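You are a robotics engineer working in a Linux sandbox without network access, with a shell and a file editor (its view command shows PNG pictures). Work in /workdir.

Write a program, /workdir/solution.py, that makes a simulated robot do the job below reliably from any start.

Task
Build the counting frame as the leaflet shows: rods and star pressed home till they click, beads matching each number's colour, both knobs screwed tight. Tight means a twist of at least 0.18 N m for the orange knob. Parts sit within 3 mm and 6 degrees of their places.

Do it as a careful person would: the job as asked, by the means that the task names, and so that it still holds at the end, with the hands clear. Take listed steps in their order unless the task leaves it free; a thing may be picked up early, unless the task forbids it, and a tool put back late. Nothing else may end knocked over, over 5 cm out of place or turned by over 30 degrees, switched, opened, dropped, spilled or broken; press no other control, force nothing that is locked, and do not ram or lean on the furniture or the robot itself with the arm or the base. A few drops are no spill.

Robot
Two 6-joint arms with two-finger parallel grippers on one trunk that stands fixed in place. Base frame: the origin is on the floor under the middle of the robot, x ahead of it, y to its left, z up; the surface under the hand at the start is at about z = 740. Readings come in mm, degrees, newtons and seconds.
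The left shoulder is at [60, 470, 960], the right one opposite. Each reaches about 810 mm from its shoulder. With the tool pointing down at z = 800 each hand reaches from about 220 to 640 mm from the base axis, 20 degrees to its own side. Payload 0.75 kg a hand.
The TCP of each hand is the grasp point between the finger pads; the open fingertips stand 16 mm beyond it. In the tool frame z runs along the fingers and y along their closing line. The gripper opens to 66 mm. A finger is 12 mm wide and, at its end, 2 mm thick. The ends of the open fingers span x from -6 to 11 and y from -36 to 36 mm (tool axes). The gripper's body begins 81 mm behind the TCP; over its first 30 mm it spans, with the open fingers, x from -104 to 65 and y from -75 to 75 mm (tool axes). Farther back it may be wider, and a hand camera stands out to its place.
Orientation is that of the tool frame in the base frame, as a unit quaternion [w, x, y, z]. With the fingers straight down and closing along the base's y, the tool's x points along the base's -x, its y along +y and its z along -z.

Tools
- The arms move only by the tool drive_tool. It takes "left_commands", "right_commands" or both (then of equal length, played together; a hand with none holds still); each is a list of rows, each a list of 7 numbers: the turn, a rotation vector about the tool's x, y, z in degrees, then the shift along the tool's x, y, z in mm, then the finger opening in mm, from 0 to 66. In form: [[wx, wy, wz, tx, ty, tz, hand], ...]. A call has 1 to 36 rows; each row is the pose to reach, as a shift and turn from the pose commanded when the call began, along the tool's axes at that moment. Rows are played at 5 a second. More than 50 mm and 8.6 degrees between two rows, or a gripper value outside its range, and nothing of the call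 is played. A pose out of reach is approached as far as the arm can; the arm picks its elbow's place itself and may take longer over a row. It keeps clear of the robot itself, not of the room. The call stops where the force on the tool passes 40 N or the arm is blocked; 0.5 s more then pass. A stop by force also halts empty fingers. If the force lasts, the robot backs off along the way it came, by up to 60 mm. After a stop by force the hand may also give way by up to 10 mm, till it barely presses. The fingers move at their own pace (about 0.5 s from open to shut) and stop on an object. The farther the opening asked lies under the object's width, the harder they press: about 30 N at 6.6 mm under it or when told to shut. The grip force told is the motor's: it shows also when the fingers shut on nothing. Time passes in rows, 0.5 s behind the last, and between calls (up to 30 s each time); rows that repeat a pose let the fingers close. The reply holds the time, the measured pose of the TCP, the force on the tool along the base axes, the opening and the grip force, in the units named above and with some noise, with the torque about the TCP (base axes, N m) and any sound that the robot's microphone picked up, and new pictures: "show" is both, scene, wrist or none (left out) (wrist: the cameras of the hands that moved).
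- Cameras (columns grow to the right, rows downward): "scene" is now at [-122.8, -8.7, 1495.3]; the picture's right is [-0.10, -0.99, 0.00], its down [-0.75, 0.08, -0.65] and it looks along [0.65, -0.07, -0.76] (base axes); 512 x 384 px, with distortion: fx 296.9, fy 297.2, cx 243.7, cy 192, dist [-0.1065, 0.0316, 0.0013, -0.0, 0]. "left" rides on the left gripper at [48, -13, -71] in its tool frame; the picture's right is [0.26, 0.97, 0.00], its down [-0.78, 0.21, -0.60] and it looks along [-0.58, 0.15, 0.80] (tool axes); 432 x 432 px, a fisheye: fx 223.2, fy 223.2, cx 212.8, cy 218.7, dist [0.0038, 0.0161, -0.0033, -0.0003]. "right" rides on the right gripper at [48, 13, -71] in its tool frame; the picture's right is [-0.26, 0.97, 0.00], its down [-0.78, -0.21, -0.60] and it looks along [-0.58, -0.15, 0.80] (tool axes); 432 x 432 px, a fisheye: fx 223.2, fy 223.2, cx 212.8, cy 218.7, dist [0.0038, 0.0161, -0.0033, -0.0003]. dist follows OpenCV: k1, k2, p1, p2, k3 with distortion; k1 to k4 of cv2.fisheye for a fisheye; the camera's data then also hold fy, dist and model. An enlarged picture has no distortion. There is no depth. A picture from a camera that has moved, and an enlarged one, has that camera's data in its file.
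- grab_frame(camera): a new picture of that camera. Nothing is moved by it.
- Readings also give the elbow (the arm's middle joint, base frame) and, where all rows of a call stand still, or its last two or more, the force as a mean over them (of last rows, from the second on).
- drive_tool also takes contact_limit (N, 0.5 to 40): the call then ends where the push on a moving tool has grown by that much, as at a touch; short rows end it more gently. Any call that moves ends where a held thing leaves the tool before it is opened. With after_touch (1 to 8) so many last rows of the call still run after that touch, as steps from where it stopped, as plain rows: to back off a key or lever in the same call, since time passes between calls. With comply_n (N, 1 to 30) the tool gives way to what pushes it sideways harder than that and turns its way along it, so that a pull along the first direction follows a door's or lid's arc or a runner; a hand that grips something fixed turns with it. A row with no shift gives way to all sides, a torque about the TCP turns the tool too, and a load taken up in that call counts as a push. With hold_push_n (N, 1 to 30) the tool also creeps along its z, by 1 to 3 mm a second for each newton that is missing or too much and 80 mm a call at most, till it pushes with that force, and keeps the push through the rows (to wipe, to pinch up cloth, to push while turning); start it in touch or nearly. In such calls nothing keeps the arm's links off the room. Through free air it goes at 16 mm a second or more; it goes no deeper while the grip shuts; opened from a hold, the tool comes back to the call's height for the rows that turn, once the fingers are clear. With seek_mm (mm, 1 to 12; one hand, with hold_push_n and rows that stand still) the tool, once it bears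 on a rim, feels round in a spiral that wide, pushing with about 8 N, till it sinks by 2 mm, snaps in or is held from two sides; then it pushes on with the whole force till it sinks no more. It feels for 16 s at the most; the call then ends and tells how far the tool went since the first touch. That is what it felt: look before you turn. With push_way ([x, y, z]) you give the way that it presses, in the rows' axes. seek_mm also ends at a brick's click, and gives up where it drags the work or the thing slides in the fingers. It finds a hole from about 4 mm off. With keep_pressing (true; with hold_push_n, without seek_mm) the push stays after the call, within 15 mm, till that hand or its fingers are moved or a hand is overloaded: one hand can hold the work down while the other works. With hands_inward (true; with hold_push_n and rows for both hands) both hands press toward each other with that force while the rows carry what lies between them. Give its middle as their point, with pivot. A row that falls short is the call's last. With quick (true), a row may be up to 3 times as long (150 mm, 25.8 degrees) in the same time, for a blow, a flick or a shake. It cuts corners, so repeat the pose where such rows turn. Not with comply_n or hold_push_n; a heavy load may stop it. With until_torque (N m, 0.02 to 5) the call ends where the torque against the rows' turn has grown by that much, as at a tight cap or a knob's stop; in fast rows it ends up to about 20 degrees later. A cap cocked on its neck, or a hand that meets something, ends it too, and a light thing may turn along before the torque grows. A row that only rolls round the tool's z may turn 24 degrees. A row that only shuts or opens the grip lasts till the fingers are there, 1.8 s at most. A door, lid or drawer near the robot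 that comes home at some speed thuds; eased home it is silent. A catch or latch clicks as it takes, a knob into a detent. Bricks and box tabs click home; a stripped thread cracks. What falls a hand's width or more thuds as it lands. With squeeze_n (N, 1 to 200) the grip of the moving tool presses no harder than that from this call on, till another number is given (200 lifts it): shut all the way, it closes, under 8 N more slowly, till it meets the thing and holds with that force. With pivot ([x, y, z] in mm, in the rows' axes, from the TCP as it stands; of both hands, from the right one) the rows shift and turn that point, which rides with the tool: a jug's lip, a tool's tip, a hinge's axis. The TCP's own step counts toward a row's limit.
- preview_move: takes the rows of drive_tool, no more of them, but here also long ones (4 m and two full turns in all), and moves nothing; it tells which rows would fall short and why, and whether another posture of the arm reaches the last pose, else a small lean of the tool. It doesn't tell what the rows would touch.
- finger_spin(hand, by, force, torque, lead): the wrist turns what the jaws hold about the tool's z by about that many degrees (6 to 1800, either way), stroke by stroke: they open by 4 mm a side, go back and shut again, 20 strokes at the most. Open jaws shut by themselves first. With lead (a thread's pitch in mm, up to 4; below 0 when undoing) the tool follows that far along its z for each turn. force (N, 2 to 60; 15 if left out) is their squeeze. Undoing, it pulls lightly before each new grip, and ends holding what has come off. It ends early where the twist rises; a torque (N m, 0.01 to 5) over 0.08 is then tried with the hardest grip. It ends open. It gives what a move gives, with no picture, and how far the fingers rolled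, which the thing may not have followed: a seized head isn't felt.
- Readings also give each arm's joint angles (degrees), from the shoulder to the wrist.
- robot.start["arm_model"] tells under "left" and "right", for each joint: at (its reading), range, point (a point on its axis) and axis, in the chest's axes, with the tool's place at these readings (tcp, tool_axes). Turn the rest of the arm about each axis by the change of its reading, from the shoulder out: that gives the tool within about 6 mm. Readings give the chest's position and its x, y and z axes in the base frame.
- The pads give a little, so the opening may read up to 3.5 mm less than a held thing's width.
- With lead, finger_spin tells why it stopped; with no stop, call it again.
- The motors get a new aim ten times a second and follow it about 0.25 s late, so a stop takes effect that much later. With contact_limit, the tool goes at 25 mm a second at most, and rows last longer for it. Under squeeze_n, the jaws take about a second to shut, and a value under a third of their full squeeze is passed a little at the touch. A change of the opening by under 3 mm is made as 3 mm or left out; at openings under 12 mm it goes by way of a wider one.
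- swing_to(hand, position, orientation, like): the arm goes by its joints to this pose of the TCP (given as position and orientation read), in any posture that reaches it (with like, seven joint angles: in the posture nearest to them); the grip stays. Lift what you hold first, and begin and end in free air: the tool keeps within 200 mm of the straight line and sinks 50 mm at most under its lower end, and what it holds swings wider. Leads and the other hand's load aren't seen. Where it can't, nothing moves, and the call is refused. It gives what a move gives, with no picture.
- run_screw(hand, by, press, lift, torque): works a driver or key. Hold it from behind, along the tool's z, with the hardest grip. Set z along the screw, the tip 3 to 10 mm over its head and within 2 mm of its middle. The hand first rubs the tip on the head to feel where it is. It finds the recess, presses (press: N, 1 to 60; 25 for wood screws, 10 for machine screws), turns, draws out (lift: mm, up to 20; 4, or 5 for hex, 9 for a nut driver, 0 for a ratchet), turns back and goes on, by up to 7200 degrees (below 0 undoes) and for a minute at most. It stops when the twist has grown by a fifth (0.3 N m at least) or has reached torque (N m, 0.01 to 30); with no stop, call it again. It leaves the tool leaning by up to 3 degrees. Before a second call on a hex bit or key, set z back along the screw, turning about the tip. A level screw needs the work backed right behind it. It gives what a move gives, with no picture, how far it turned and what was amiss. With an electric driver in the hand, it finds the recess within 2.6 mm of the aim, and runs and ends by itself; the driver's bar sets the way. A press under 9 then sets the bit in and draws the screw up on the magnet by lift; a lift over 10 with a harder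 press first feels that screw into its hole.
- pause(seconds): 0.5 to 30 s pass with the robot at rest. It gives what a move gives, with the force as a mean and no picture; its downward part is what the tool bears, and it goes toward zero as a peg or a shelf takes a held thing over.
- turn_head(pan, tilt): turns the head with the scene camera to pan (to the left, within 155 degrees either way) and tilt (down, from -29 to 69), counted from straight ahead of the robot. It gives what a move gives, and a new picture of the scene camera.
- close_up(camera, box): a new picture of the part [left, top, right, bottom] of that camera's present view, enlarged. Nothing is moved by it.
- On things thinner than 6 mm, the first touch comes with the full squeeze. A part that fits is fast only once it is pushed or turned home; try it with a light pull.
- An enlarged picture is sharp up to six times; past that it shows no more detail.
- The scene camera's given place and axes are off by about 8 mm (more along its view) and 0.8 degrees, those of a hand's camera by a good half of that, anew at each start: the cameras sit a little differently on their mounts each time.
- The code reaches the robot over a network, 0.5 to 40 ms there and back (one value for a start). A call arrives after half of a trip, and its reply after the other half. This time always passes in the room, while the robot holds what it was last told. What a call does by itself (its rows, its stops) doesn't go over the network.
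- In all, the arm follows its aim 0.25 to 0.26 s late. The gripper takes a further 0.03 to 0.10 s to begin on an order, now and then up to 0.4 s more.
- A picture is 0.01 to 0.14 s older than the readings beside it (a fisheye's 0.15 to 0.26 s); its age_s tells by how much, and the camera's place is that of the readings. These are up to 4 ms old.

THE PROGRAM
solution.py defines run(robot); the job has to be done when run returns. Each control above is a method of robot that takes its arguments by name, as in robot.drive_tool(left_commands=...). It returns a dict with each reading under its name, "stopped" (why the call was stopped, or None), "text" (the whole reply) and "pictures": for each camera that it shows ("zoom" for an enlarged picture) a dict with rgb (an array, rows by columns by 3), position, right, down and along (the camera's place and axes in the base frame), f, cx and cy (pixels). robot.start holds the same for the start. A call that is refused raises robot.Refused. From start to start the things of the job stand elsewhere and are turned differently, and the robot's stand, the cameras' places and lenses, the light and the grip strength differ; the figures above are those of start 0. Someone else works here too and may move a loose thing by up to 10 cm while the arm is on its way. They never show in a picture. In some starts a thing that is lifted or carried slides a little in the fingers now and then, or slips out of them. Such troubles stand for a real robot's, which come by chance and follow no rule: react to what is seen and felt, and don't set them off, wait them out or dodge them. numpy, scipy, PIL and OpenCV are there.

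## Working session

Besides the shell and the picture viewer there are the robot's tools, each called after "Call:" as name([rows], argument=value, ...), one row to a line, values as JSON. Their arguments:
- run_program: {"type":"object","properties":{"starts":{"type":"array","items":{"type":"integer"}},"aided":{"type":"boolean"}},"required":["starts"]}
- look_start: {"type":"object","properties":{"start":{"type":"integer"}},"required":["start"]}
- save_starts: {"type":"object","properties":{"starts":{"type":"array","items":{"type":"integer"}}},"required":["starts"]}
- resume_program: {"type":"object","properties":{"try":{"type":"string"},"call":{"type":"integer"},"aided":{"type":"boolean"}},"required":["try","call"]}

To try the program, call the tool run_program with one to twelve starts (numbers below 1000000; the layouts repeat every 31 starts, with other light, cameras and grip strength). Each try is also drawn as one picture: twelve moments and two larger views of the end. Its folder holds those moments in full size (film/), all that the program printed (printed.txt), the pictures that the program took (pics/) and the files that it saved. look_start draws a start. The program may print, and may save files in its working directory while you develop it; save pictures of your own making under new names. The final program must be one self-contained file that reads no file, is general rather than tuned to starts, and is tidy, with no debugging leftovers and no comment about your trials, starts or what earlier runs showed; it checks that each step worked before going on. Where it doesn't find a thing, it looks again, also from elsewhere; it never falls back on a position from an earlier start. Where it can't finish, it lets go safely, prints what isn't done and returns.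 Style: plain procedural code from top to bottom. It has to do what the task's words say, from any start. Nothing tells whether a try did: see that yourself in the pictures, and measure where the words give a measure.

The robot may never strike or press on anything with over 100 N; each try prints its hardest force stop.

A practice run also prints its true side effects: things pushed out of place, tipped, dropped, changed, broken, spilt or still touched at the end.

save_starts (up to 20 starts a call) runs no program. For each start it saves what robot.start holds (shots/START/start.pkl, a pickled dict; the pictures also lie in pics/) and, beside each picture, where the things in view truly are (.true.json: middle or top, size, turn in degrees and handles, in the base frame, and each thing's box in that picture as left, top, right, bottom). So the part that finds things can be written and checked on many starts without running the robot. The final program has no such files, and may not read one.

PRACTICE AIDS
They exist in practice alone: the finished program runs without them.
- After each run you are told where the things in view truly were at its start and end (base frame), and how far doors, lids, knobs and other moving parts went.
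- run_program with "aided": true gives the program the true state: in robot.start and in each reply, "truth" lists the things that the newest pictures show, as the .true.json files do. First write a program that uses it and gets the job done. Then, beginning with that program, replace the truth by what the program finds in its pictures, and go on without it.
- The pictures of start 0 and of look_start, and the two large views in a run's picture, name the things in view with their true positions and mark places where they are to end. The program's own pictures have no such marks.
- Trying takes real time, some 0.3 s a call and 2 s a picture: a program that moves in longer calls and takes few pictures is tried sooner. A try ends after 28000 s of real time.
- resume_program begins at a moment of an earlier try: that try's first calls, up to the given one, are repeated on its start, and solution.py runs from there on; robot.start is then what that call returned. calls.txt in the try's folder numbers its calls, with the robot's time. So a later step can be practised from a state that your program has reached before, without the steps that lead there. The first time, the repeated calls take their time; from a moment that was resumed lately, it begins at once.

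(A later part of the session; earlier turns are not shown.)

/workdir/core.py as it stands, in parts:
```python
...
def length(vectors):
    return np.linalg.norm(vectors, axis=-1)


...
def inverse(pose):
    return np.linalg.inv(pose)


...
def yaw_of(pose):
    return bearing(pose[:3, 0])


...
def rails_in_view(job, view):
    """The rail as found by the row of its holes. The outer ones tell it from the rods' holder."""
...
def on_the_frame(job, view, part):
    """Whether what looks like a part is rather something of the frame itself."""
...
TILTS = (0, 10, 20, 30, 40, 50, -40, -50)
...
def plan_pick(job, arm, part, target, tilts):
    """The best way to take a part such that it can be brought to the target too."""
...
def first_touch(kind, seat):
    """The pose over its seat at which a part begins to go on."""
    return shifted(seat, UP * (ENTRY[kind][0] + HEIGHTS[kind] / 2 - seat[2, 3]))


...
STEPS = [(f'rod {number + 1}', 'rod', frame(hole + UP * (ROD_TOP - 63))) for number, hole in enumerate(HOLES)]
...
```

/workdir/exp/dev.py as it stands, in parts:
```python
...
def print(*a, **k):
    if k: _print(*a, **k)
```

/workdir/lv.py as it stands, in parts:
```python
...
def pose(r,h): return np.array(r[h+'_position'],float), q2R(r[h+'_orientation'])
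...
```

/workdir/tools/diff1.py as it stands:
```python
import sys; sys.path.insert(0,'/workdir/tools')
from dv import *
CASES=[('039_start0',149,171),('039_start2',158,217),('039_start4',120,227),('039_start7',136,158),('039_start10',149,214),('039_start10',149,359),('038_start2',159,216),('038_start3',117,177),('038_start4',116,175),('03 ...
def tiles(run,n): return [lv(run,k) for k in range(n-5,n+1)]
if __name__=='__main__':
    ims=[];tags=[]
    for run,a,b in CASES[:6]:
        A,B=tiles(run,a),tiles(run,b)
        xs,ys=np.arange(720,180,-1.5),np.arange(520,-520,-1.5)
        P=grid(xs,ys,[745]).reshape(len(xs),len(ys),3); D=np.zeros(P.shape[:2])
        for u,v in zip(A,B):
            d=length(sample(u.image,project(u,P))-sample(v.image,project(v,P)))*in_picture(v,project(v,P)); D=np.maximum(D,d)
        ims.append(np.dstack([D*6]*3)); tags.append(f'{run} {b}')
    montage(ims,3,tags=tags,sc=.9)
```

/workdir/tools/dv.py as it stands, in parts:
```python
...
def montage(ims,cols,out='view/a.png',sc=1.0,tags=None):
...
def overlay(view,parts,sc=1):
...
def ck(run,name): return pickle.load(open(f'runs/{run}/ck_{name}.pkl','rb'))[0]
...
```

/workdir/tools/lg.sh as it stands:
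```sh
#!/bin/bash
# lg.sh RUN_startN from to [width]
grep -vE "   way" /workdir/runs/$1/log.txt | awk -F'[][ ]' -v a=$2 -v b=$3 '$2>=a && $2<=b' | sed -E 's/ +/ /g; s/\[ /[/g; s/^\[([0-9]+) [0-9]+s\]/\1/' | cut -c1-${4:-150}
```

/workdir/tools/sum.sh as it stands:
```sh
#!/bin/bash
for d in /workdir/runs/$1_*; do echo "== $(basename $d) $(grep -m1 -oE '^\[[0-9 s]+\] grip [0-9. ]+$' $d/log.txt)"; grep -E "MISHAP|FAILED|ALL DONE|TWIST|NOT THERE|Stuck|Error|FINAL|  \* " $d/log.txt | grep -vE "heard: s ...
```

Call:
run_program(starts=[0,1,3,7,8,12,13,14,15,18,19,9])

```text
start 0: the program ran to its end; ended at 904 s after 590 calls; force stops 0; side effects: none; picture: runs/041_start0/film.png
truly, at the start (base frame, mm): counting frame base middle [506.0, 61.0, 813.0], turned -25.0 degrees; purple bead middle [570.0, 311.0, 754.0], turned -87.0 degrees; blue bead middle [434.0, 369.0, 754.0], turned -87.0 degrees; blue bead middle [634.0, 348.0, 754.0], turned -87.0 degrees; red bead middle [502.0, 340.0, 754.0], turned -87.0 degrees; red bead middle [638.0, 282.0, 754.0], turned -87.0 degrees; red bead middle [498.0, 406.0, 754.0], turned -87.0 degrees; green bead middle [438.0, 304.0, 754.0], turned -87.0 degrees; green bead middle [630.0, 414.0, 754.0], turned -87.0 degrees; green bead middle [506.0, 275.0, 754.0], turned -87.0 degrees; green bead middle [566.0, 377.0, 754.0], turned -87.0 degrees; top rail middle [524.0, -163.0, 761.0], turned -17.0 degrees; bead rod middle [476.0, -383.0, 812.0], turned -90.0 degrees; bead rod middle [526.0, -383.0, 812.0], turned -90.0 degrees; bead rod middle [576.0, -383.0, 812.0], turned -90.0 degrees; bead rod middle [626.0, -384.0, 812.0], turned -90.0 degrees
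truly, at the end (base frame, mm): counting frame base middle [192.0, 48.0, 813.0], turned -101.0 degrees; purple bead middle [224.0, 117.0, 779.0], turned -145.0 degrees; blue bead middle [215.0, 69.0, 779.0], turned -142.0 degrees; blue bead middle [215.0, 68.0, 797.0], turned -142.0 degrees; red bead middle [205.0, 20.0, 779.0], turned -158.0 degrees; red bead middle [205.0, 19.0, 815.0], turned -144.0 degrees; red bead middle [205.0, 20.0, 797.0], turned -128.0 degrees; green bead middle [194.0, -29.0, 815.0], turned -144.0 degrees; green bead middle [195.0, -29.0, 833.0], turned 171.0 degrees; green bead middle [195.0, -29.0, 797.0], turned -141.0 degrees; green bead middle [196.0, -28.0, 779.0], turned -159.0 degrees; top rail middle [431.0, -145.0, 751.0], turned 52.0 degrees; bead rod middle [224.0, 118.0, 815.0], turned -55.0 degrees; bead rod middle [214.0, 69.0, 815.0], turned -56.0 degrees; bead rod middle [205.0, 20.0, 815.0], turned -55.0 degrees; bead rod middle [195.0, -29.0, 815.0], turned -55.0 degrees

start 1: the program ran to its end; ended at 1426 s after 871 calls; force stops 0; side effects: none; picture: runs/041_start1/film.png
truly, at the start (base frame, mm): counting frame base middle [565.0, 29.0, 813.0], turned -102.0 degrees; purple bead middle [564.0, 343.0, 754.0], turned -95.0 degrees; blue bead middle [438.0, 420.0, 754.0], turned -95.0 degrees; blue bead middle [633.0, 370.0, 754.0], turned -95.0 degrees; red bead middle [501.0, 381.0, 754.0], turned -95.0 degrees; red bead middle [627.0, 304.0, 754.0], turned -95.0 degrees; red bead middle [507.0, 447.0, 754.0], turned -95.0 degrees; green bead middle [433.0, 354.0, 754.0], turned -95.0 degrees; green bead middle [639.0, 436.0, 754.0], turned -95.0 degrees; green bead middle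 [496.0, 316.0, 754.0], turned -95.0 degrees; green bead middle [580.0, 417.0, 754.0], turned -148.0 degrees; top rail middle [365.0, -94.0, 750.0], turned -81.0 degrees; bead rod middle [485.0, -378.0, 812.0], turned -90.0 degrees; bead rod middle [535.0, -378.0, 812.0], turned -90.0 degrees; bead rod middle [585.0, -378.0, 812.0], turned -90.0 degrees; bead rod middle [635.0, -378.0, 812.0], turned -90.0 degrees
truly, at the end (base frame, mm): counting frame base middle [270.0, 4.0, 813.0], turned -96.0 degrees; purple bead middle [295.0, 76.0, 779.0], turned -145.0 degrees; blue bead middle [291.0, 26.0, 779.0], turned -162.0 degrees; blue bead middle [290.0, 26.0, 797.0], turned -145.0 degrees; red bead middle [285.0, -23.0, 779.0], turned -145.0 degrees; red bead middle [285.0, -24.0, 815.0], turned -150.0 degrees; red bead middle [285.0, -23.0, 797.0], turned 158.0 degrees; green bead middle [280.0, -73.0, 833.0], turned -176.0 degrees; green bead middle [280.0, -73.0, 815.0], turned -161.0 degrees; green bead middle [280.0, -73.0, 779.0], turned -145.0 degrees; green bead middle [279.0, -73.0, 797.0], turned 142.0 degrees; top rail middle [287.0, 1.0, 878.0], turned -97.0 degrees; bead rod middle [291.0, 26.0, 815.0], turned -36.0 degrees; bead rod middle [285.0, -23.0, 815.0], turned -51.0 degrees; bead rod middle [280.0, -73.0, 815.0], turned -49.0 degrees; bead rod middle [296.0, 76.0, 815.0], turned -25.0 degrees

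start 3: the program ran to its end; ended at 1313 s after 817 calls; force stops 0; side effects: none; picture: runs/041_start3/film.png
truly, at the start (base frame, mm): counting frame base middle [517.0, -68.0, 813.0], turned 145.0 degrees; purple bead middle [580.0, 236.0, 754.0], turned 95.0 degrees; blue bead middle [461.0, 293.0, 754.0], turned -90.0 degrees; blue bead middle [659.0, 260.0, 754.0], turned -90.0 degrees; red bead middle [508.0, 254.0, 754.0], turned 74.0 degrees; red bead middle [659.0, 194.0, 754.0], turned -90.0 degrees; red bead middle [527.0, 326.0, 754.0], turned -90.0 degrees; green bead middle [461.0, 227.0, 754.0], turned -90.0 degrees; green bead middle [659.0, 326.0, 754.0], turned -90.0 degrees; green bead middle [527.0, 194.0, 754.0], turned -90.0 degrees; green bead middle [593.0, 293.0, 754.0], turned -90.0 degrees; top rail middle [560.0, -330.0, 763.0], turned 0.0 degrees; bead rod middle [485.0, -478.0, 812.0], turned -90.0 degrees; bead rod middle [535.0, -478.0, 812.0], turned -90.0 degrees; bead rod middle [585.0, -478.0, 812.0], turned -90.0 degrees; bead rod middle [635.0, -478.0, 812.0], turned -90.0 degrees
truly, at the end (base frame, mm): counting frame base middle [261.0, 9.0, 813.0], turned 87.0 degrees; purple bead middle [240.0, -65.0, 779.0], turned 25.0 degrees; blue bead middle [242.0, -15.0, 779.0], turned -138.0 degrees; blue bead middle [242.0, -15.0, 797.0], turned -154.0 degrees; red bead middle [245.0, 35.0, 779.0], turned 10.0 degrees; red bead middle [244.0, 35.0, 815.0], turned -130.0 degrees; red bead middle [244.0, 35.0, 797.0], turned -108.0 degrees; green bead middle [247.0, 84.0, 779.0], turned -121.0 degrees; green bead middle [248.0, 84.0, 815.0], turned -139.0 degrees; green bead middle [248.0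, 84.0, 833.0], turned 174.0 degrees; green bead middle [248.0, 84.0, 797.0], turned -131.0 degrees; top rail middle [243.0, 10.0, 878.0], turned 87.0 degrees; bead rod middle [239.0, -65.0, 815.0], turned -26.0 degrees; bead rod middle [242.0, -15.0, 815.0], turned -16.0 degrees; bead rod middle [245.0, 34.0, 815.0], turned -20.0 degrees; bead rod middle [247.0, 84.0, 815.0], turned -16.0 degrees

start 7: the program ran to its end; ended at 1140 s after 721 calls; force stops 0; side effects: none; picture: runs/041_start7/film.png
truly, at the start (base frame, mm): counting frame base middle [554.0, -99.0, 813.0], turned -83.0 degrees; purple bead middle [593.0, 227.0, 754.0], turned -90.0 degrees; blue bead middle [461.0, 293.0, 754.0], turned -90.0 degrees; blue bead middle [659.0, 260.0, 754.0], turned -90.0 degrees; red bead middle [520.0, 240.0, 754.0], turned -12.0 degrees; red bead middle [659.0, 194.0, 754.0], turned -90.0 degrees; red bead middle [527.0, 326.0, 754.0], turned -90.0 degrees; green bead middle [461.0, 227.0, 754.0], turned -90.0 degrees; green bead middle [659.0, 326.0, 754.0], turned -90.0 degrees; green bead middle [527.0, 194.0, 754.0], turned -90.0 degrees; green bead middle [587.0, 306.0, 754.0], turned -100.0 degrees; top rail middle [561.0, -339.0, 763.0], turned -3.0 degrees; bead rod middle [479.0, -483.0, 812.0], turned -93.0 degrees; bead rod middle [529.0, -486.0, 812.0], turned -93.0 degrees; bead rod middle [579.0, -488.0, 812.0], turned -93.0 degrees; orange knob middle [468.0, -409.0, 757.0], turned -93.0 degrees
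truly, at the end (base frame, mm): counting frame base middle [271.0, 2.0, 813.0], turned -87.0 degrees; purple bead middle [285.0, 78.0, 779.0], turned -117.0 degrees; blue bead middle [287.0, 27.0, 779.0], turned -118.0 degrees; blue bead middle [288.0, 27.0, 797.0], turned -132.0 degrees; red bead middle [291.0, -22.0, 779.0], turned -39.0 degrees; red bead middle [290.0, -22.0, 815.0], turned -132.0 degrees; red bead middle [290.0, -22.0, 797.0], turned -102.0 degrees; green bead middle [293.0, -72.0, 797.0], turned -133.0 degrees; green bead middle [293.0, -72.0, 833.0], turned -175.0 degrees; green bead middle [293.0, -72.0, 779.0], turned -133.0 degrees; green bead middle [292.0, -72.0, 815.0], turned -158.0 degrees; top rail middle [289.0, 2.0, 878.0], turned 93.0 degrees; bead rod middle [290.0, -22.0, 815.0], turned -31.0 degrees; bead rod middle [288.0, 28.0, 815.0], turned -39.0 degrees; bead rod middle [285.0, 78.0, 815.0], turned -36.0 degrees; bead rod middle [293.0, -72.0, 815.0], turned -37.0 degrees

start 8: the program ran to its end; ended at 1254 s after 769 calls; force stops 0; side effects: none; picture: runs/041_start8/film.png
truly, at the start (base frame, mm): counting frame base middle [553.0, 83.0, 813.0], turned -65.0 degrees; purple bead middle [593.0, 377.0, 754.0], turned -90.0 degrees; blue bead middle [461.0, 443.0, 754.0], turned -90.0 degrees; blue bead middle [659.0, 410.0, 754.0], turned -90.0 degrees; red bead middle [527.0, 410.0, 754.0], turned -90.0 degrees; red bead middle [659.0, 344.0, 754.0], turned -90.0 degrees; red bead middle [527.0, 476.0, 754.0], turned -90.0 degrees; green bead middle [461.0, 377.0, 754.0], turned -90.0 degrees; green bead middle [659.0, 476.0, 754.0], turned -90.0 degrees; green bead middle [527.0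, 344.0, 754.0], turned -90.0 degrees; green bead middle [593.0, 443.0, 754.0], turned -90.0 degrees; top rail middle [559.0, -411.0, 752.0], turned 179.0 degrees; bead rod middle [485.0, -328.0, 812.0], turned -90.0 degrees; bead rod middle [535.0, -328.0, 812.0], turned -90.0 degrees; bead rod middle [585.0, -328.0, 812.0], turned -90.0 degrees; bead rod middle [635.0, -328.0, 812.0], turned -90.0 degrees
truly, at the end (base frame, mm): counting frame base middle [290.0, -11.0, 813.0], turned -93.0 degrees; purple bead middle [311.0, 63.0, 779.0], turned -136.0 degrees; blue bead middle [309.0, 13.0, 779.0], turned -152.0 degrees; blue bead middle [309.0, 13.0, 797.0], turned -152.0 degrees; red bead middle [307.0, -36.0, 779.0], turned -152.0 degrees; red bead middle [307.0, -37.0, 815.0], turned -128.0 degrees; red bead middle [307.0, -37.0, 797.0], turned 136.0 degrees; green bead middle [305.0, -86.0, 815.0], turned 90.0 degrees; green bead middle [304.0, -86.0, 833.0], turned 163.0 degrees; green bead middle [305.0, -86.0, 797.0], turned -176.0 degrees; green bead middle [305.0, -86.0, 779.0], turned -164.0 degrees; top rail middle [307.0, -12.0, 878.0], turned -93.0 degrees; bead rod middle [311.0, 63.0, 815.0], turned -45.0 degrees; bead rod middle [309.0, 13.0, 815.0], turned -45.0 degrees; bead rod middle [306.0, -36.0, 815.0], turned -46.0 degrees; bead rod middle [304.0, -86.0, 815.0], turned -47.0 degrees

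start 12: the program ran to its end; ended at 1207 s after 747 calls; force stops 0; side effects: none; picture: runs/041_start12/film.png
truly, at the start (base frame, mm): counting frame base middle [508.0, -14.0, 813.0], turned -162.0 degrees; purple bead middle [600.0, 202.0, 754.0], turned -109.0 degrees; blue bead middle [461.0, 293.0, 754.0], turned -90.0 degrees; blue bead middle [659.0, 260.0, 754.0], turned -90.0 degrees; red bead middle [527.0, 260.0, 754.0], turned -90.0 degrees; red bead middle [659.0, 194.0, 754.0], turned -90.0 degrees; red bead middle [527.0, 326.0, 754.0], turned -90.0 degrees; green bead middle [461.0, 227.0, 754.0], turned -90.0 degrees; green bead middle [659.0, 326.0, 754.0], turned -90.0 degrees; green bead middle [527.0, 194.0, 754.0], turned -90.0 degrees; green bead middle [593.0, 293.0, 754.0], turned -90.0 degrees; top rail middle [560.0, -330.0, 763.0], turned 0.0 degrees; bead rod middle [485.0, -478.0, 812.0], turned -90.0 degrees; bead rod middle [535.0, -478.0, 812.0], turned -90.0 degrees; bead rod middle [585.0, -478.0, 812.0], turned -90.0 degrees; bead rod middle [635.0, -478.0, 812.0], turned -90.0 degrees
truly, at the end (base frame, mm): counting frame base middle [281.0, -14.0, 813.0], turned -99.0 degrees; purple bead middle [311.0, 56.0, 779.0], turned -134.0 degrees; blue bead middle [303.0, 7.0, 779.0], turned -145.0 degrees; blue bead middle [303.0, 7.0, 797.0], turned -136.0 degrees; red bead middle [294.0, -41.0, 779.0], turned -129.0 degrees; red bead middle [295.0, -43.0, 815.0], turned -134.0 degrees; red bead middle [294.0, -43.0, 797.0], turned -105.0 degrees; green bead middle [286.0, -91.0, 815.0], turned -127.0 degrees; green bead middle [286.0, -92.0, 833.0], turned -159.0 degrees; green bead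 middle [286.0, -91.0, 779.0], turned -128.0 degrees; green bead middle [287.0, -91.0, 797.0], turned -143.0 degrees; top rail middle [299.0, -18.0, 878.0], turned 81.0 degrees; bead rod middle [294.0, -42.0, 815.0], turned -37.0 degrees; bead rod middle [311.0, 57.0, 815.0], turned -37.0 degrees; bead rod middle [303.0, 7.0, 815.0], turned -21.0 degrees; bead rod middle [286.0, -91.0, 815.0], turned -39.0 degrees

start 13: the program ran to its end; ended at 1241 s after 770 calls; force stops 0; side effects: none; picture: runs/041_start13/film.png
truly, at the start (base frame, mm): counting frame base middle [545.0, -2.0, 813.0], turned -171.0 degrees; purple bead middle [616.0, 252.0, 754.0], turned -119.0 degrees; blue bead middle [487.0, 312.0, 754.0], turned -82.0 degrees; blue bead middle [688.0, 307.0, 754.0], turned -82.0 degrees; red bead middle [557.0, 288.0, 754.0], turned -82.0 degrees; red bead middle [697.0, 241.0, 754.0], turned -82.0 degrees; red bead middle [548.0, 354.0, 754.0], turned -82.0 degrees; green bead middle [496.0, 246.0, 754.0], turned -82.0 degrees; green bead middle [679.0, 372.0, 754.0], turned -82.0 degrees; green bead middle [566.0, 223.0, 754.0], turned -82.0 degrees; green bead middle [638.0, 337.0, 754.0], turned -167.0 degrees; top rail middle [589.0, -213.0, 761.0], turned -21.0 degrees; bead rod middle [530.0, -441.0, 812.0], turned -89.0 degrees; bead rod middle [580.0, -440.0, 812.0], turned -89.0 degrees; bead rod middle [630.0, -439.0, 812.0], turned -89.0 degrees; bead rod middle [680.0, -438.0, 812.0], turned -89.0 degrees
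truly, at the end (base frame, mm): counting frame base middle [285.0, -3.0, 813.0], turned 90.0 degrees; purple bead middle [268.0, -78.0, 779.0], turned -179.0 degrees; blue bead middle [268.0, -28.0, 779.0], turned -128.0 degrees; blue bead middle [268.0, -27.0, 797.0], turned -141.0 degrees; red bead middle [268.0, 23.0, 779.0], turned -128.0 degrees; red bead middle [268.0, 22.0, 815.0], turned -112.0 degrees; red bead middle [268.0, 22.0, 797.0], turned -96.0 degrees; green bead middle [267.0, 72.0, 779.0], turned -111.0 degrees; green bead middle [267.0, 72.0, 833.0], turned -159.0 degrees; green bead middle [267.0, 72.0, 797.0], turned -112.0 degrees; green bead middle [267.0, 72.0, 815.0], turned 151.0 degrees; top rail middle [268.0, -2.0, 878.0], turned 90.0 degrees; bead rod middle [267.0, -78.0, 815.0], turned -29.0 degrees; bead rod middle [267.0, -28.0, 815.0], turned -24.0 degrees; bead rod middle [267.0, 22.0, 815.0], turned -1.0 degrees; bead rod middle [267.0, 72.0, 815.0], turned -13.0 degrees

start 14: the program ran to its end; ended at 1274 s after 773 calls; force stops 0; side effects: none; picture: runs/041_start14/film.png
truly, at the start (base frame, mm): counting frame base middle [536.0, 103.0, 813.0], turned -126.0 degrees; purple bead middle [591.0, 398.0, 754.0], turned 10.0 degrees; blue bead middle [461.0, 443.0, 754.0], turned -90.0 degrees; blue bead middle [659.0, 410.0, 754.0], turned -90.0 degrees; red bead middle [507.0, 407.0, 754.0], turned -15.0 degrees; red bead middle [659.0, 344.0, 754.0], turned -90.0 degrees; red bead middle [527.0, 476.0, 754.0], turned -90.0 degrees; green bead middle [461.0, 377.0, 754.0], turned -90.0 degrees; green bead middle [659.0, 476.0, 754.0], turned -90.0 degrees; green bead middle [527.0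, 344.0, 754.0], turned -90.0 degrees; green bead middle [583.0, 462.0, 754.0], turned 76.0 degrees; top rail middle [503.0, -116.0, 764.0], turned -117.0 degrees; bead rod middle [480.0, -328.0, 812.0], turned -90.0 degrees; bead rod middle [530.0, -328.0, 812.0], turned -90.0 degrees; bead rod middle [580.0, -328.0, 812.0], turned -90.0 degrees; bead rod middle [629.0, -328.0, 812.0], turned -90.0 degrees
truly, at the end (base frame, mm): counting frame base middle [284.0, -3.0, 813.0], turned -96.0 degrees; purple bead middle [310.0, 70.0, 779.0], turned -44.0 degrees; blue bead middle [305.0, 20.0, 779.0], turned -142.0 degrees; blue bead middle [304.0, 20.0, 797.0], turned -153.0 degrees; red bead middle [300.0, -29.0, 779.0], turned -81.0 degrees; red bead middle [300.0, -30.0, 815.0], turned -146.0 degrees; red bead middle [300.0, -30.0, 797.0], turned 124.0 degrees; green bead middle [294.0, -79.0, 815.0], turned -159.0 degrees; green bead middle [294.0, -79.0, 833.0], turned -175.0 degrees; green bead middle [294.0, -79.0, 779.0], turned -141.0 degrees; green bead middle [294.0, -79.0, 797.0], turned 5.0 degrees; top rail middle [302.0, -5.0, 878.0], turned -96.0 degrees; bead rod middle [299.0, -29.0, 815.0], turned -36.0 degrees; bead rod middle [305.0, 20.0, 815.0], turned -36.0 degrees; bead rod middle [310.0, 70.0, 815.0], turned -50.0 degrees; bead rod middle [293.0, -79.0, 815.0], turned -50.0 degrees

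start 15: the program ran to its end; ended at 1175 s after 740 calls; force stops 0; side effects: none; picture: runs/041_start15/film.png
truly, at the start (base frame, mm): counting frame base middle [502.0, 24.0, 813.0], turned 18.0 degrees; purple bead middle [583.0, 329.0, 754.0], turned -92.0 degrees; blue bead middle [453.0, 399.0, 754.0], turned -92.0 degrees; blue bead middle [650.0, 361.0, 754.0], turned -92.0 degrees; red bead middle [518.0, 364.0, 754.0], turned -92.0 degrees; red bead middle [648.0, 295.0, 754.0], turned -92.0 degrees; red bead middle [520.0, 430.0, 754.0], turned -92.0 degrees; green bead middle [451.0, 333.0, 754.0], turned -92.0 degrees; green bead middle [652.0, 427.0, 754.0], turned -92.0 degrees; green bead middle [517.0, 298.0, 754.0], turned -92.0 degrees; green bead middle [585.0, 395.0, 754.0], turned -92.0 degrees; top rail middle [494.0, -151.0, 750.0], turned 178.0 degrees; bead rod middle [482.0, -396.0, 812.0], turned -90.0 degrees; bead rod middle [532.0, -396.0, 812.0], turned -90.0 degrees; bead rod middle [582.0, -396.0, 812.0], turned -90.0 degrees; bead rod middle [632.0, -396.0, 812.0], turned -90.0 degrees
truly, at the end (base frame, mm): counting frame base middle [288.0, -8.0, 813.0], turned 83.0 degrees; purple bead middle [262.0, -80.0, 779.0], turned -143.0 degrees; blue bead middle [268.0, -31.0, 779.0], turned -158.0 degrees; blue bead middle [268.0, -31.0, 797.0], turned -160.0 degrees; red bead middle [274.0, 19.0, 779.0], turned -143.0 degrees; red bead middle [274.0, 19.0, 815.0], turned -142.0 degrees; red bead middle [274.0, 18.0, 797.0], turned -158.0 degrees; green bead middle [279.0, 68.0, 797.0], turned -143.0 degrees; green bead middle [279.0, 68.0, 833.0], turned -161.0 degrees; green bead middle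 [279.0, 67.0, 779.0], turned -143.0 degrees; green bead middle [279.0, 68.0, 815.0], turned -165.0 degrees; top rail middle [271.0, -6.0, 878.0], turned -97.0 degrees; bead rod middle [262.0, -81.0, 815.0], turned -56.0 degrees; bead rod middle [273.0, 18.0, 815.0], turned -37.0 degrees; bead rod middle [268.0, -31.0, 815.0], turned -31.0 degrees; bead rod middle [279.0, 68.0, 815.0], turned -36.0 degrees

start 18: the program ran to its end; ended at 1244 s after 771 calls; force stops 0; side effects: none; picture: runs/041_start18/film.png
truly, at the start (base frame, mm): counting frame base middle [513.0, 54.0, 813.0], turned -132.0 degrees; purple bead middle [567.0, 354.0, 754.0], turned -92.0 degrees; blue bead middle [437.0, 424.0, 754.0], turned -92.0 degrees; blue bead middle [634.0, 385.0, 754.0], turned -92.0 degrees; red bead middle [502.0, 389.0, 754.0], turned -92.0 degrees; red bead middle [632.0, 319.0, 754.0], turned -92.0 degrees; red bead middle [503.0, 455.0, 754.0], turned -92.0 degrees; green bead middle [435.0, 358.0, 754.0], turned -92.0 degrees; green bead middle [635.0, 451.0, 754.0], turned -92.0 degrees; green bead middle [500.0, 323.0, 754.0], turned -92.0 degrees; green bead middle [578.0, 402.0, 754.0], turned -4.0 degrees; top rail middle [535.0, -205.0, 765.0], turned -1.0 degrees; bead rod middle [476.0, -378.0, 812.0], turned -91.0 degrees; bead rod middle [526.0, -379.0, 812.0], turned -91.0 degrees; bead rod middle [576.0, -381.0, 812.0], turned -91.0 degrees; bead rod middle [626.0, -382.0, 812.0], turned -91.0 degrees
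truly, at the end (base frame, mm): counting frame base middle [274.0, -3.0, 813.0], turned -97.0 degrees; purple bead middle [302.0, 69.0, 779.0], turned -98.0 degrees; blue bead middle [294.0, 20.0, 779.0], turned -159.0 degrees; blue bead middle [295.0, 20.0, 797.0], turned -158.0 degrees; red bead middle [289.0, -30.0, 779.0], turned -145.0 degrees; red bead middle [288.0, -30.0, 815.0], turned -145.0 degrees; red bead middle [289.0, -30.0, 797.0], turned 155.0 degrees; green bead middle [283.0, -80.0, 833.0], turned -172.0 degrees; green bead middle [283.0, -80.0, 779.0], turned -173.0 degrees; green bead middle [283.0, -79.0, 815.0], turned -148.0 degrees; green bead middle [282.0, -79.0, 797.0], turned -71.0 degrees; top rail middle [292.0, -6.0, 878.0], turned 83.0 degrees; bead rod middle [295.0, 19.0, 815.0], turned -51.0 degrees; bead rod middle [282.0, -80.0, 815.0], turned -45.0 degrees; bead rod middle [289.0, -30.0, 815.0], turned -49.0 degrees; bead rod middle [302.0, 69.0, 815.0], turned -50.0 degrees

start 19: the program ran to its end; ended at 1166 s after 725 calls; force stops 0; side effects: none; picture: runs/041_start19/film.png
truly, at the start (base frame, mm): counting frame base middle [495.0, 37.0, 813.0], turned -66.0 degrees; purple bead middle [560.0, 315.0, 754.0], turned 26.0 degrees; blue bead middle [436.0, 375.0, 754.0], turned -84.0 degrees; blue bead middle [636.0, 364.0, 754.0], turned -84.0 degrees; red bead middle [505.0, 349.0, 754.0], turned -84.0 degrees; red bead middle [644.0, 299.0, 754.0], turned -84.0 degrees; red bead middle [498.0, 415.0, 754.0], turned -84.0 degrees; green bead middle [443.0, 309.0, 754.0], turned -84.0 degrees; green bead middle [629.0, 430.0, 754.0], turned -84.0 degrees; green bead middle [512.0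, 284.0, 754.0], turned -84.0 degrees; green bead middle [567.0, 390.0, 754.0], turned -84.0 degrees; top rail middle [555.0, -236.0, 763.0], turned -2.0 degrees; bead rod middle [475.0, -381.0, 812.0], turned -92.0 degrees; bead rod middle [525.0, -383.0, 812.0], turned -92.0 degrees; bead rod middle [575.0, -385.0, 812.0], turned -92.0 degrees; bead rod middle [625.0, -386.0, 812.0], turned -92.0 degrees
truly, at the end (base frame, mm): counting frame base middle [287.0, -2.0, 813.0], turned -92.0 degrees; purple bead middle [309.0, 73.0, 779.0], turned -22.0 degrees; blue bead middle [307.0, 23.0, 779.0], turned -132.0 degrees; blue bead middle [306.0, 22.0, 797.0], turned -130.0 degrees; red bead middle [305.0, -27.0, 779.0], turned -111.0 degrees; red bead middle [305.0, -27.0, 815.0], turned -129.0 degrees; red bead middle [304.0, -28.0, 797.0], turned -100.0 degrees; green bead middle [302.0, -77.0, 815.0], turned -130.0 degrees; green bead middle [302.0, -77.0, 833.0], turned -160.0 degrees; green bead middle [302.0, -77.0, 797.0], turned -131.0 degrees; green bead middle [302.0, -77.0, 779.0], turned -128.0 degrees; top rail middle [305.0, -3.0, 878.0], turned 87.0 degrees; bead rod middle [308.0, 73.0, 815.0], turned -32.0 degrees; bead rod middle [306.0, 23.0, 815.0], turned -23.0 degrees; bead rod middle [304.0, -27.0, 815.0], turned -47.0 degrees; bead rod middle [302.0, -77.0, 815.0], turned -48.0 degrees

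start 9: the program ran to its end; ended at 1221 s after 755 calls; force stops 0; side effects: none; picture: runs/041_start9/film.png
truly, at the start (base frame, mm): counting frame base middle [506.0, 12.0, 813.0], turned -48.0 degrees; purple bead middle [593.0, 327.0, 754.0], turned -90.0 degrees; blue bead middle [461.0, 393.0, 754.0], turned -90.0 degrees; blue bead middle [659.0, 360.0, 754.0], turned -90.0 degrees; red bead middle [527.0, 360.0, 754.0], turned -90.0 degrees; red bead middle [659.0, 294.0, 754.0], turned -90.0 degrees; red bead middle [527.0, 426.0, 754.0], turned -90.0 degrees; green bead middle [461.0, 327.0, 754.0], turned -90.0 degrees; green bead middle [659.0, 426.0, 754.0], turned -90.0 degrees; green bead middle [527.0, 294.0, 754.0], turned -90.0 degrees; green bead middle [593.0, 393.0, 754.0], turned -90.0 degrees; top rail middle [560.0, -230.0, 763.0], turned 0.0 degrees; bead rod middle [485.0, -378.0, 812.0], turned -90.0 degrees; bead rod middle [535.0, -378.0, 812.0], turned -90.0 degrees; bead rod middle [585.0, -378.0, 812.0], turned -90.0 degrees; bead rod middle [635.0, -378.0, 812.0], turned -90.0 degrees
truly, at the end (base frame, mm): counting frame base middle [282.0, -2.0, 813.0], turned -94.0 degrees; purple bead middle [305.0, 72.0, 779.0], turned -140.0 degrees; blue bead middle [302.0, 23.0, 779.0], turned -146.0 degrees; blue bead middle [302.0, 23.0, 797.0], turned -139.0 degrees; red bead middle [298.0, -27.0, 779.0], turned -138.0 degrees; red bead middle [298.0, -27.0, 815.0], turned -138.0 degrees; red bead middle [298.0, -27.0, 797.0], turned -93.0 degrees; green bead middle [295.0, -77.0, 815.0], turned -139.0 degrees; green bead middle [295.0, -78.0, 833.0], turned 176.0 degrees; green bead middle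 [296.0, -77.0, 779.0], turned -139.0 degrees; green bead middle [295.0, -77.0, 797.0], turned -153.0 degrees; top rail middle [300.0, -3.0, 878.0], turned 86.0 degrees; bead rod middle [305.0, 72.0, 815.0], turned -26.0 degrees; bead rod middle [302.0, 22.0, 815.0], turned -48.0 degrees; bead rod middle [298.0, -28.0, 815.0], turned -48.0 degrees; bead rod middle [295.0, -78.0, 815.0], turned -57.0 degrees
```

```bash
cd /workdir; tools/sum.sh 041 150 12
```

```text
== 041_start0 [58 65s] grip 17.5 30.1
[467 740s]   * drive_tool stopped in row 7 (right hand): the held thing left the tool; the commanded pose is now the measured one
[467 740s] MISHAP stopped in row 7 (right hand): the held thing left the tool; the commanded pose is now the measured one
[489 771s]   * drive_tool stopped in row 12 (right hand): the held thing left the tool; the commanded pose is now the measured one
[489 771s] MISHAP stopped in row 12 (right hand): the held thing left the tool; the commanded pose is now the measured one
[508 788s] NOT THERE rail
[530 816s] MISHAP the fingers missed the rail
[555 852s]   * drive_tool stopped in row 7 (right hand): the arm was blocked; the commanded pose is now the measured one
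[555 852s] MISHAP stopped in row 7 (right hand): the arm was blocked; the commanded pose is now the measured one
[589 904s] FAILED Traceback (most recent call last):
    try: build(job); log('ALL DONE'); final_check(job)
    raise Stuck('the base is not to be seen')
<run_path>.Stuck: the base is not to be seen
== 041_start1 [84 106s] grip 17.5 30.3
[455 736s] NOT THERE green
[509 821s] NOT THERE green
[697 1131s] TWIST 0.33 -0.0
[706 1147s] MISHAP the knob is not where it was
[817 1332s] TWIST 0.28 0.02
[862 1408s] ALL DONE
[868 1420s] FINAL star off [-0.82  0.25  0.39 -0.67 -0.33 -0.67]
== 041_start12 [55 63s] grip 17.5 33.4
[599 970s] TWIST 0.28 0.03
[694 1121s] TWIST 0.32 0.02
[740 1199s] ALL DONE
[744 1201s] FINAL star off [ 0.54 -0.65 -0.14  0.21 -0.23 -0.19]
== 041_start13 [58 68s] grip 17.4 32.6
[503 802s] MISHAP the knob is not where it was
[612 967s] TWIST 0.24 0.03
[732 1180s] TWIST 0.3 0.02
[761 1229s] ALL DONE
[767 1236s] FINAL star off [ 0.8   0.68  0.17 -0.11  0.58 -0.72]
== 041_start14 [57 66s] grip 17.3 32.7
[267 426s] MISHAP the purple is not where it was
[633 1048s] TWIST 0.4 -0.01
[723 1193s] TWIST 0.41 0.01
[766 1265s] ALL DONE
[770 1268s] FINAL star off [ 0.59 -0.32  0.05  0.07 -0.39  0.72]
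== 041_start15 [57 64s] grip 17.8 30.9
[597 943s] TWIST 0.24 0.01
[704 1118s] TWIST 0.28 -0.01
[731 1163s] ALL DONE
[737 1169s] FINAL star off [ 1.22  0.21  0.42  0.24  0.36 -0.04]
== 041_start18 [62 72s] grip 17.5 32.5
[623 1014s] TWIST 0.26 0.02
[716 1161s] TWIST 0.34 0.03
[764 1236s] ALL DONE
[768 1238s] FINAL star off [ 0.58 -0.14  0.16  0.26 -0.2   0.36]
== 041_start19 [56 64s] grip 17.5 33.3
[601 973s] TWIST 0.28 0.02
[693 1116s] TWIST 0.31 0.0
[718 1157s] ALL DONE
[722 1160s] FINAL star off [ 0.48 -0.43  0.12  0.03 -0.39 -0.16]
== 041_start3 [57 65s] grip 17.7 24.0
[448 716s] MISHAP the base is not where it was
[505 799s] NOT THERE green
[661 1042s] TWIST 0.24 0.05
[778 1246s] TWIST 0.28 0.01
[806 1294s] ALL DONE
[814 1307s] FINAL star off [-0.14  0.28  0.47  0.04 -0.01  0.22]
== 041_start7 [58 65s] grip 17.5 33.3
[592 936s] TWIST 0.27 0.01
[690 1092s] TWIST 0.24 0.03
[714 1132s] ALL DONE
[718 1134s] FINAL star off [ 0.25 -0.33  0.32  0.13 -0.3  -0.09]
== 041_start8 [58 65s] grip 17.4 33.1
[630 1028s] TWIST 0.28 0.01
[731 1192s] TWIST 0.29 0.01
[762 1245s] ALL DONE
[766 1248s] FINAL star off [-0.16 -0.32  0.31  0.12 -0.46 -0.46]
== 041_start9 [56 67s] grip 17.5 32.8
[619 1000s] TWIST 0.29 -0.0
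[726 1178s] TWIST 0.41 0.0
[748 1212s] ALL DONE
[752 1215s] FINAL star off [ 0.08 -0.11  0.36 -0.13 -0.63 -0.06]
```

```bash
cd /workdir && tools/lg.sh 041_start0 440 530 210 | grep -v settle | sed -E 's/; the commanded pose.*//'
```

```text
441 look green support 0.93 62 step [-0.69 -0.96 -0.32 1.33 -0.35 -0. ]
444 grip 28.5 [0.35 -0.84 0.68 -0.11 -0.1 -0.08] 29.9
445 hover 2.95 [-65.28 48.4 44.81 -0.5 76.92 5.52]
448 frame 0.96 261 271 [0. 0. 0.] [-0.13 0.21 0.25 -0.07 -0.15 -0.01]
449 load green support 0.73 49 1 step [-0.01 -0.37 -1.21 0.3 1.47 -0. ] grip [0.7 -0.37 11.91]
452 mate [0. 0. 0.] [-0.12 0.56 -5.23 0. 0. -0.06] depth 6.77 [-2.2 6.3 -1.2] 28.5
453 slid 45 43.85 [-0.4 2.1 -1. ]
458 frame 1.0 198 198 [0. 0. 0.] [-0.3 0.01 -0.29 -0.09 -0.12 0.01]
459 seated green 0.52 35 [-0.16 0.45 -0.58 -0.01 -0.24 -0. ]
459 CHECKPOINT the_top_rail
459 plans rail 2.62 2.62 None
459 PICK rail right 2.62 46.0 [41.76 53.01 62.51 -9.13 70.21 63.7 ] tilt 11.65 [518.91 -167.54 756.94]
464 look rail support 1.0 147 step [-0.88 -0.6 -0.61 -0.16 0.23 0.05]
466 grip 27.0 [1.61 -0.24 -0.03 0.09 -0.06 -0.03] 30.3
467 * drive_tool stopped in row 7 (right hand): the held thing left the tool
467 MISHAP stopped in row 7 (right hand): the held thing left the tool
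481 survey [('rail', 516, -169, 757, 1.0, 0.98), ('knob', 514, -335, 755, 1.0, 1.0), ('knob', 457, -312, 755, 1.0, 0.97), ('star', 619, -315, 749, 1.0, 0.99)]
481 plans rail 1.99 1.99 None
481 PICK rail right 1.99 46.0 [42. 52.53 63.6 -9.72 70.19 62.26] tilt 12.44 [516.01 -168.68 756.83]
485 look rail support 1.0 148 step [-1.1 -0.71 -0.65 -0.55 0.37 0. ]
487 grip 27.0 [1.02 -0.3 -1.45 0.08 0.17 0.1 ] 30.4
488 hover 2.8 [60.29 29.02 77.98 0.04 70.96 -29.89]
489 * drive_tool stopped in row 12 (right hand): the held thing left the tool
489 MISHAP stopped in row 12 (right hand): the held thing left the tool
503 survey [('rail', 500, -390, 758, 1.0, 0.63), ('knob', 514, -335, 755, 1.0, 1.0), ('knob', 457, -312, 756, 1.0, 0.98), ('star', 620, -315, 749, 1.0, 0.98)]
506 frame 0.96 270 281 [0. 0. 0.] [-0.36 -0.16 0.09 0.02 0.01 -0.07]
507 look rail support 0.31 48 step [-3.28 -16.96 -1.33 9.36 -4.97 2.25]
508 look rail support 0.28 54 step [10.08 4.93 -5.89 -1.86 -2.14 -0.56]
508 NOT THERE rail
521 survey [('rail', 498, -389, 760, 1.0, 0.62), ('knob', 514, -335, 755, 1.0, 1.0), ('knob', 457, -312, 756, 1.0, 0.98), ('star', 619, -315, 749, 1.0, 0.98)]
521 plans rail 2.43 2.43 None
521 PICK rail right 2.43 46.0 [14.75 35.19 95.18 -9.86 49.44 22.46] tilt 7.92 [497.99 -388.69 760.03]
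524 look rail support 0.62 77 step [-3.53 0.65 3.8 -2.37 1.55 -0.29]
527 grip 0.0 [3.04 1.68 3.71 0.18 -0.69 0.14] 23.5
530 MISHAP the fingers missed the rail
```

View /workdir/runs/041_start0/film.png

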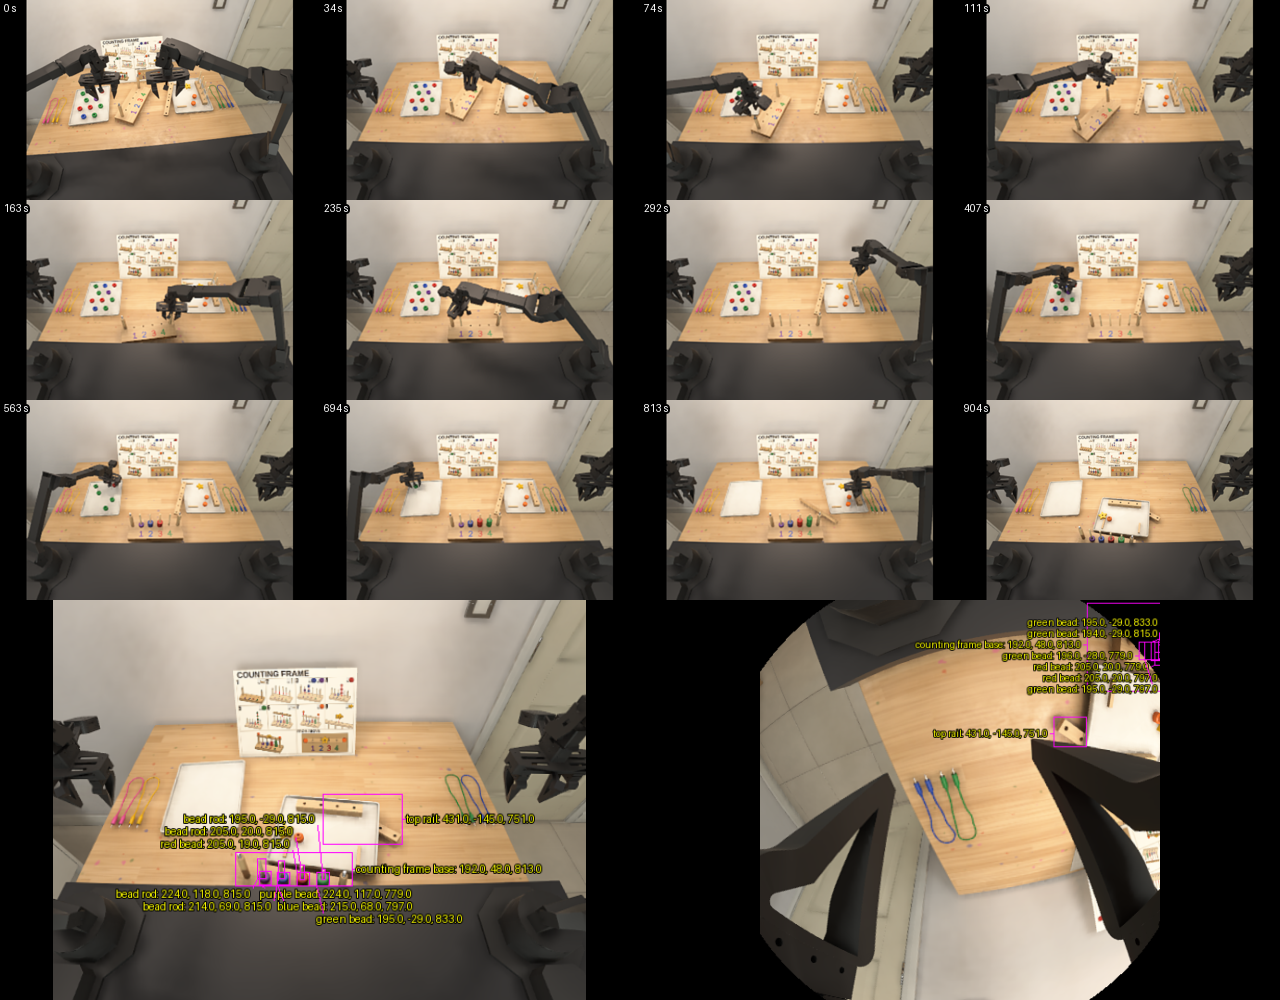

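```bash
cd /workdir && tools/lg.sh 041_start0 530 556 210 | grep -v settle | sed -E 's/; the commanded pose.*//'; cat > tools/rail1.py <<'E'
import sys; sys.path.insert(0,'/workdir/tools')
from diff1 import *
run='041_start0'; job=ck(run,'the_top_rail'); ims=[]
for v in tiles(run,503):
    v.camera=job.scene; R=rails_in_view(job,v); print(v.number,[(p.pose[:3,3].round(),round(yaw_of(p.pose)),round(p.support,2),on_the_frame(job,v,p)) for p in R]); ims.append(overlay(v,R))
montage([ims[i] for i in (0,1,3,5)],4)
E
python3 tools/rail1.py; cat runs/0{37,39,40,41}_*/log.txt | grep -oE "\('rail', [-0-9, .]+\)" | awk -F', ' '{print $6}' | tr -d ')' | sort -n | uniq -c | tr '\n' ';'; echo; cat runs/0{35,37,39,40,41}_*/log.txt | grep -oE "look rail support [0-9.]+" | awk '{print $4}' | sort -n | uniq -c | tr -s ' ' | tr '\n' ';'
```

```text
530 MISHAP the fingers missed the rail
543 survey [('rail', 506, -410, 756, 1.0, 0.65), ('knob', 457, -332, 755, 1.0, 1.0), ('knob', 515, -352, 755, 1.0, 0.97), ('star', 619, -327, 749, 1.0, 0.96)]
543 plans rail -20.83 -22.22 [340. -330. 745.95]
543 PICK rail right -20.83 37.0 [12.2 36.53 94.89 -11.32 47.7 18.18] tilt 8.71 [506.05 -409.95 755.57]
546 look rail support 0.71 79 step [-7.12 3.05 7.15 0.41 1. -0.26]
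550 grip 30.8 [-0.24 0.49 -0.22 0.16 -0. 0.22] 30.3
551 hover 2.81 [62.96 37.88 62.3 0.26 77.67 -27.36]
555 * drive_tool stopped in row 7 (right hand): the arm was blocked
555 MISHAP stopped in row 7 (right hand): the arm was blocked
498 []
499 [(array([ 502., -391.,  755.]), 180, np.float64(0.62), False)]
500 []
501 []
502 []
503 []
      1 0.62;      1 0.63;      1 0.65;      1 0.72;      1 0.91;      2 0.93;      2 0.96;      4 0.97;     12 0.98;     42 0.99;    159 1.0;
 1 0.23; 1 0.27; 1 0.28; 1 0.31; 1 0.48; 1 0.49; 1 0.5; 2 0.51; 2 0.53; 1 0.56; 1 0.57; 1 0.58; 1 0.59; 3 0.62; 4 0.63; 4 0.64; 1 0.65; 2 0.67; 1 0.69; 1 0.7; 2 0.71; 1 0.8; 1 0.93; 1 0.96; 1 0.99; 27 1.0;
```

View /workdir/view/a.png

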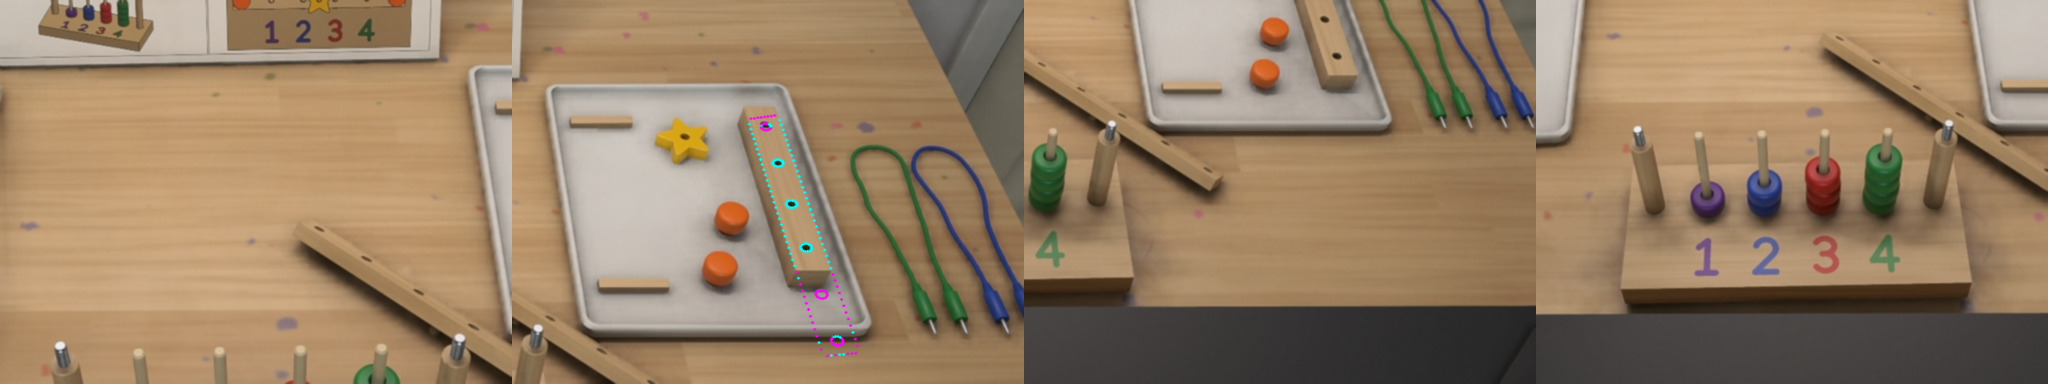

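```bash
cd /workdir && cat > tools/rail2.py <<'E'
import sys; sys.path.insert(0,'/workdir/tools')
from diff1 import *
import glob,os
for d in sorted(glob.glob('runs/041_*'))+['runs/032_start0']:
    run=os.path.basename(d)
    try: job=ck(run,'the_top_rail')
    except Exception as e: continue
    job.phantoms=[]; part=[p for p in job.loose if p.kind=='rail'][0]; seat=STEPS[14][2]
    plan=max([plan_pick(job,a,part,job.base@first_touch('rail',seat),TILTS) for a in (job.left,job.right) if length(part.pose[:2,3]-a.shoulder[:2])<780],key=lambda p:p.mark)
    print(run,round(plan.mark,1),(inverse(plan.pose)@plan.tool)[:3,3].round(1),plan.opening,'tilt',round(np.degrees(np.arccos(part.pose[2,2]))), 'rel',round(np.degrees(np.arccos(min(1,-(inverse(plan.pose)@plan.tool)[2,2])))))
E
python3 tools/rail2.py; python3 tools/dv.py 041_start0 464 485; sed -n 465,470p runs/041_start0/calls.txt | cut -c1-200
```

```text
041_start0 2.6 [50.   0.  11.5] 46.0 tilt 12 rel 0
041_start1 5.3 [-0.   0.  11.5] 46.0 tilt 0 rel 0
041_start12 5.6 [ 0.  -0.  11.5] 46.0 tilt 0 rel 0
041_start13 1.6 [ 3.4  0.  10.9] 46.0 tilt 8 rel 20
041_start14 1.8 [50.  -0.  11.5] 46.0 tilt 6 rel 0
041_start15 5.6 [ 0.   0.  11.5] 46.0 tilt 3 rel 0
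041_start18 -3.3 [ 0.  0. 16.] 46.0 tilt 1 rel 0
041_start19 -2.0 [-0.  0. 16.] 46.0 tilt 1 rel 0
041_start3 5.6 [ 0.   0.  11.5] 46.0 tilt 0 rel 0
041_start7 5.6 [ 0.  -0.  11.5] 46.0 tilt 0 rel 0
041_start8 5.5 [-0.  -0.  11.5] 46.0 tilt 8 rel 0
041_start9 1.8 [ 0.  0. 16.] 46.0 tilt 1 rel 0
032_start0 2.6 [50.   0.  11.5] 46.0 tilt 12 rel 0
[464, 485]
465 736.8 s drive_tool
466 738.0 s drive_tool
467 739.9 s drive_tool
468 740.8 s drive_tool
469 742.4 s drive_tool
470 744.5 s drive_tool
```

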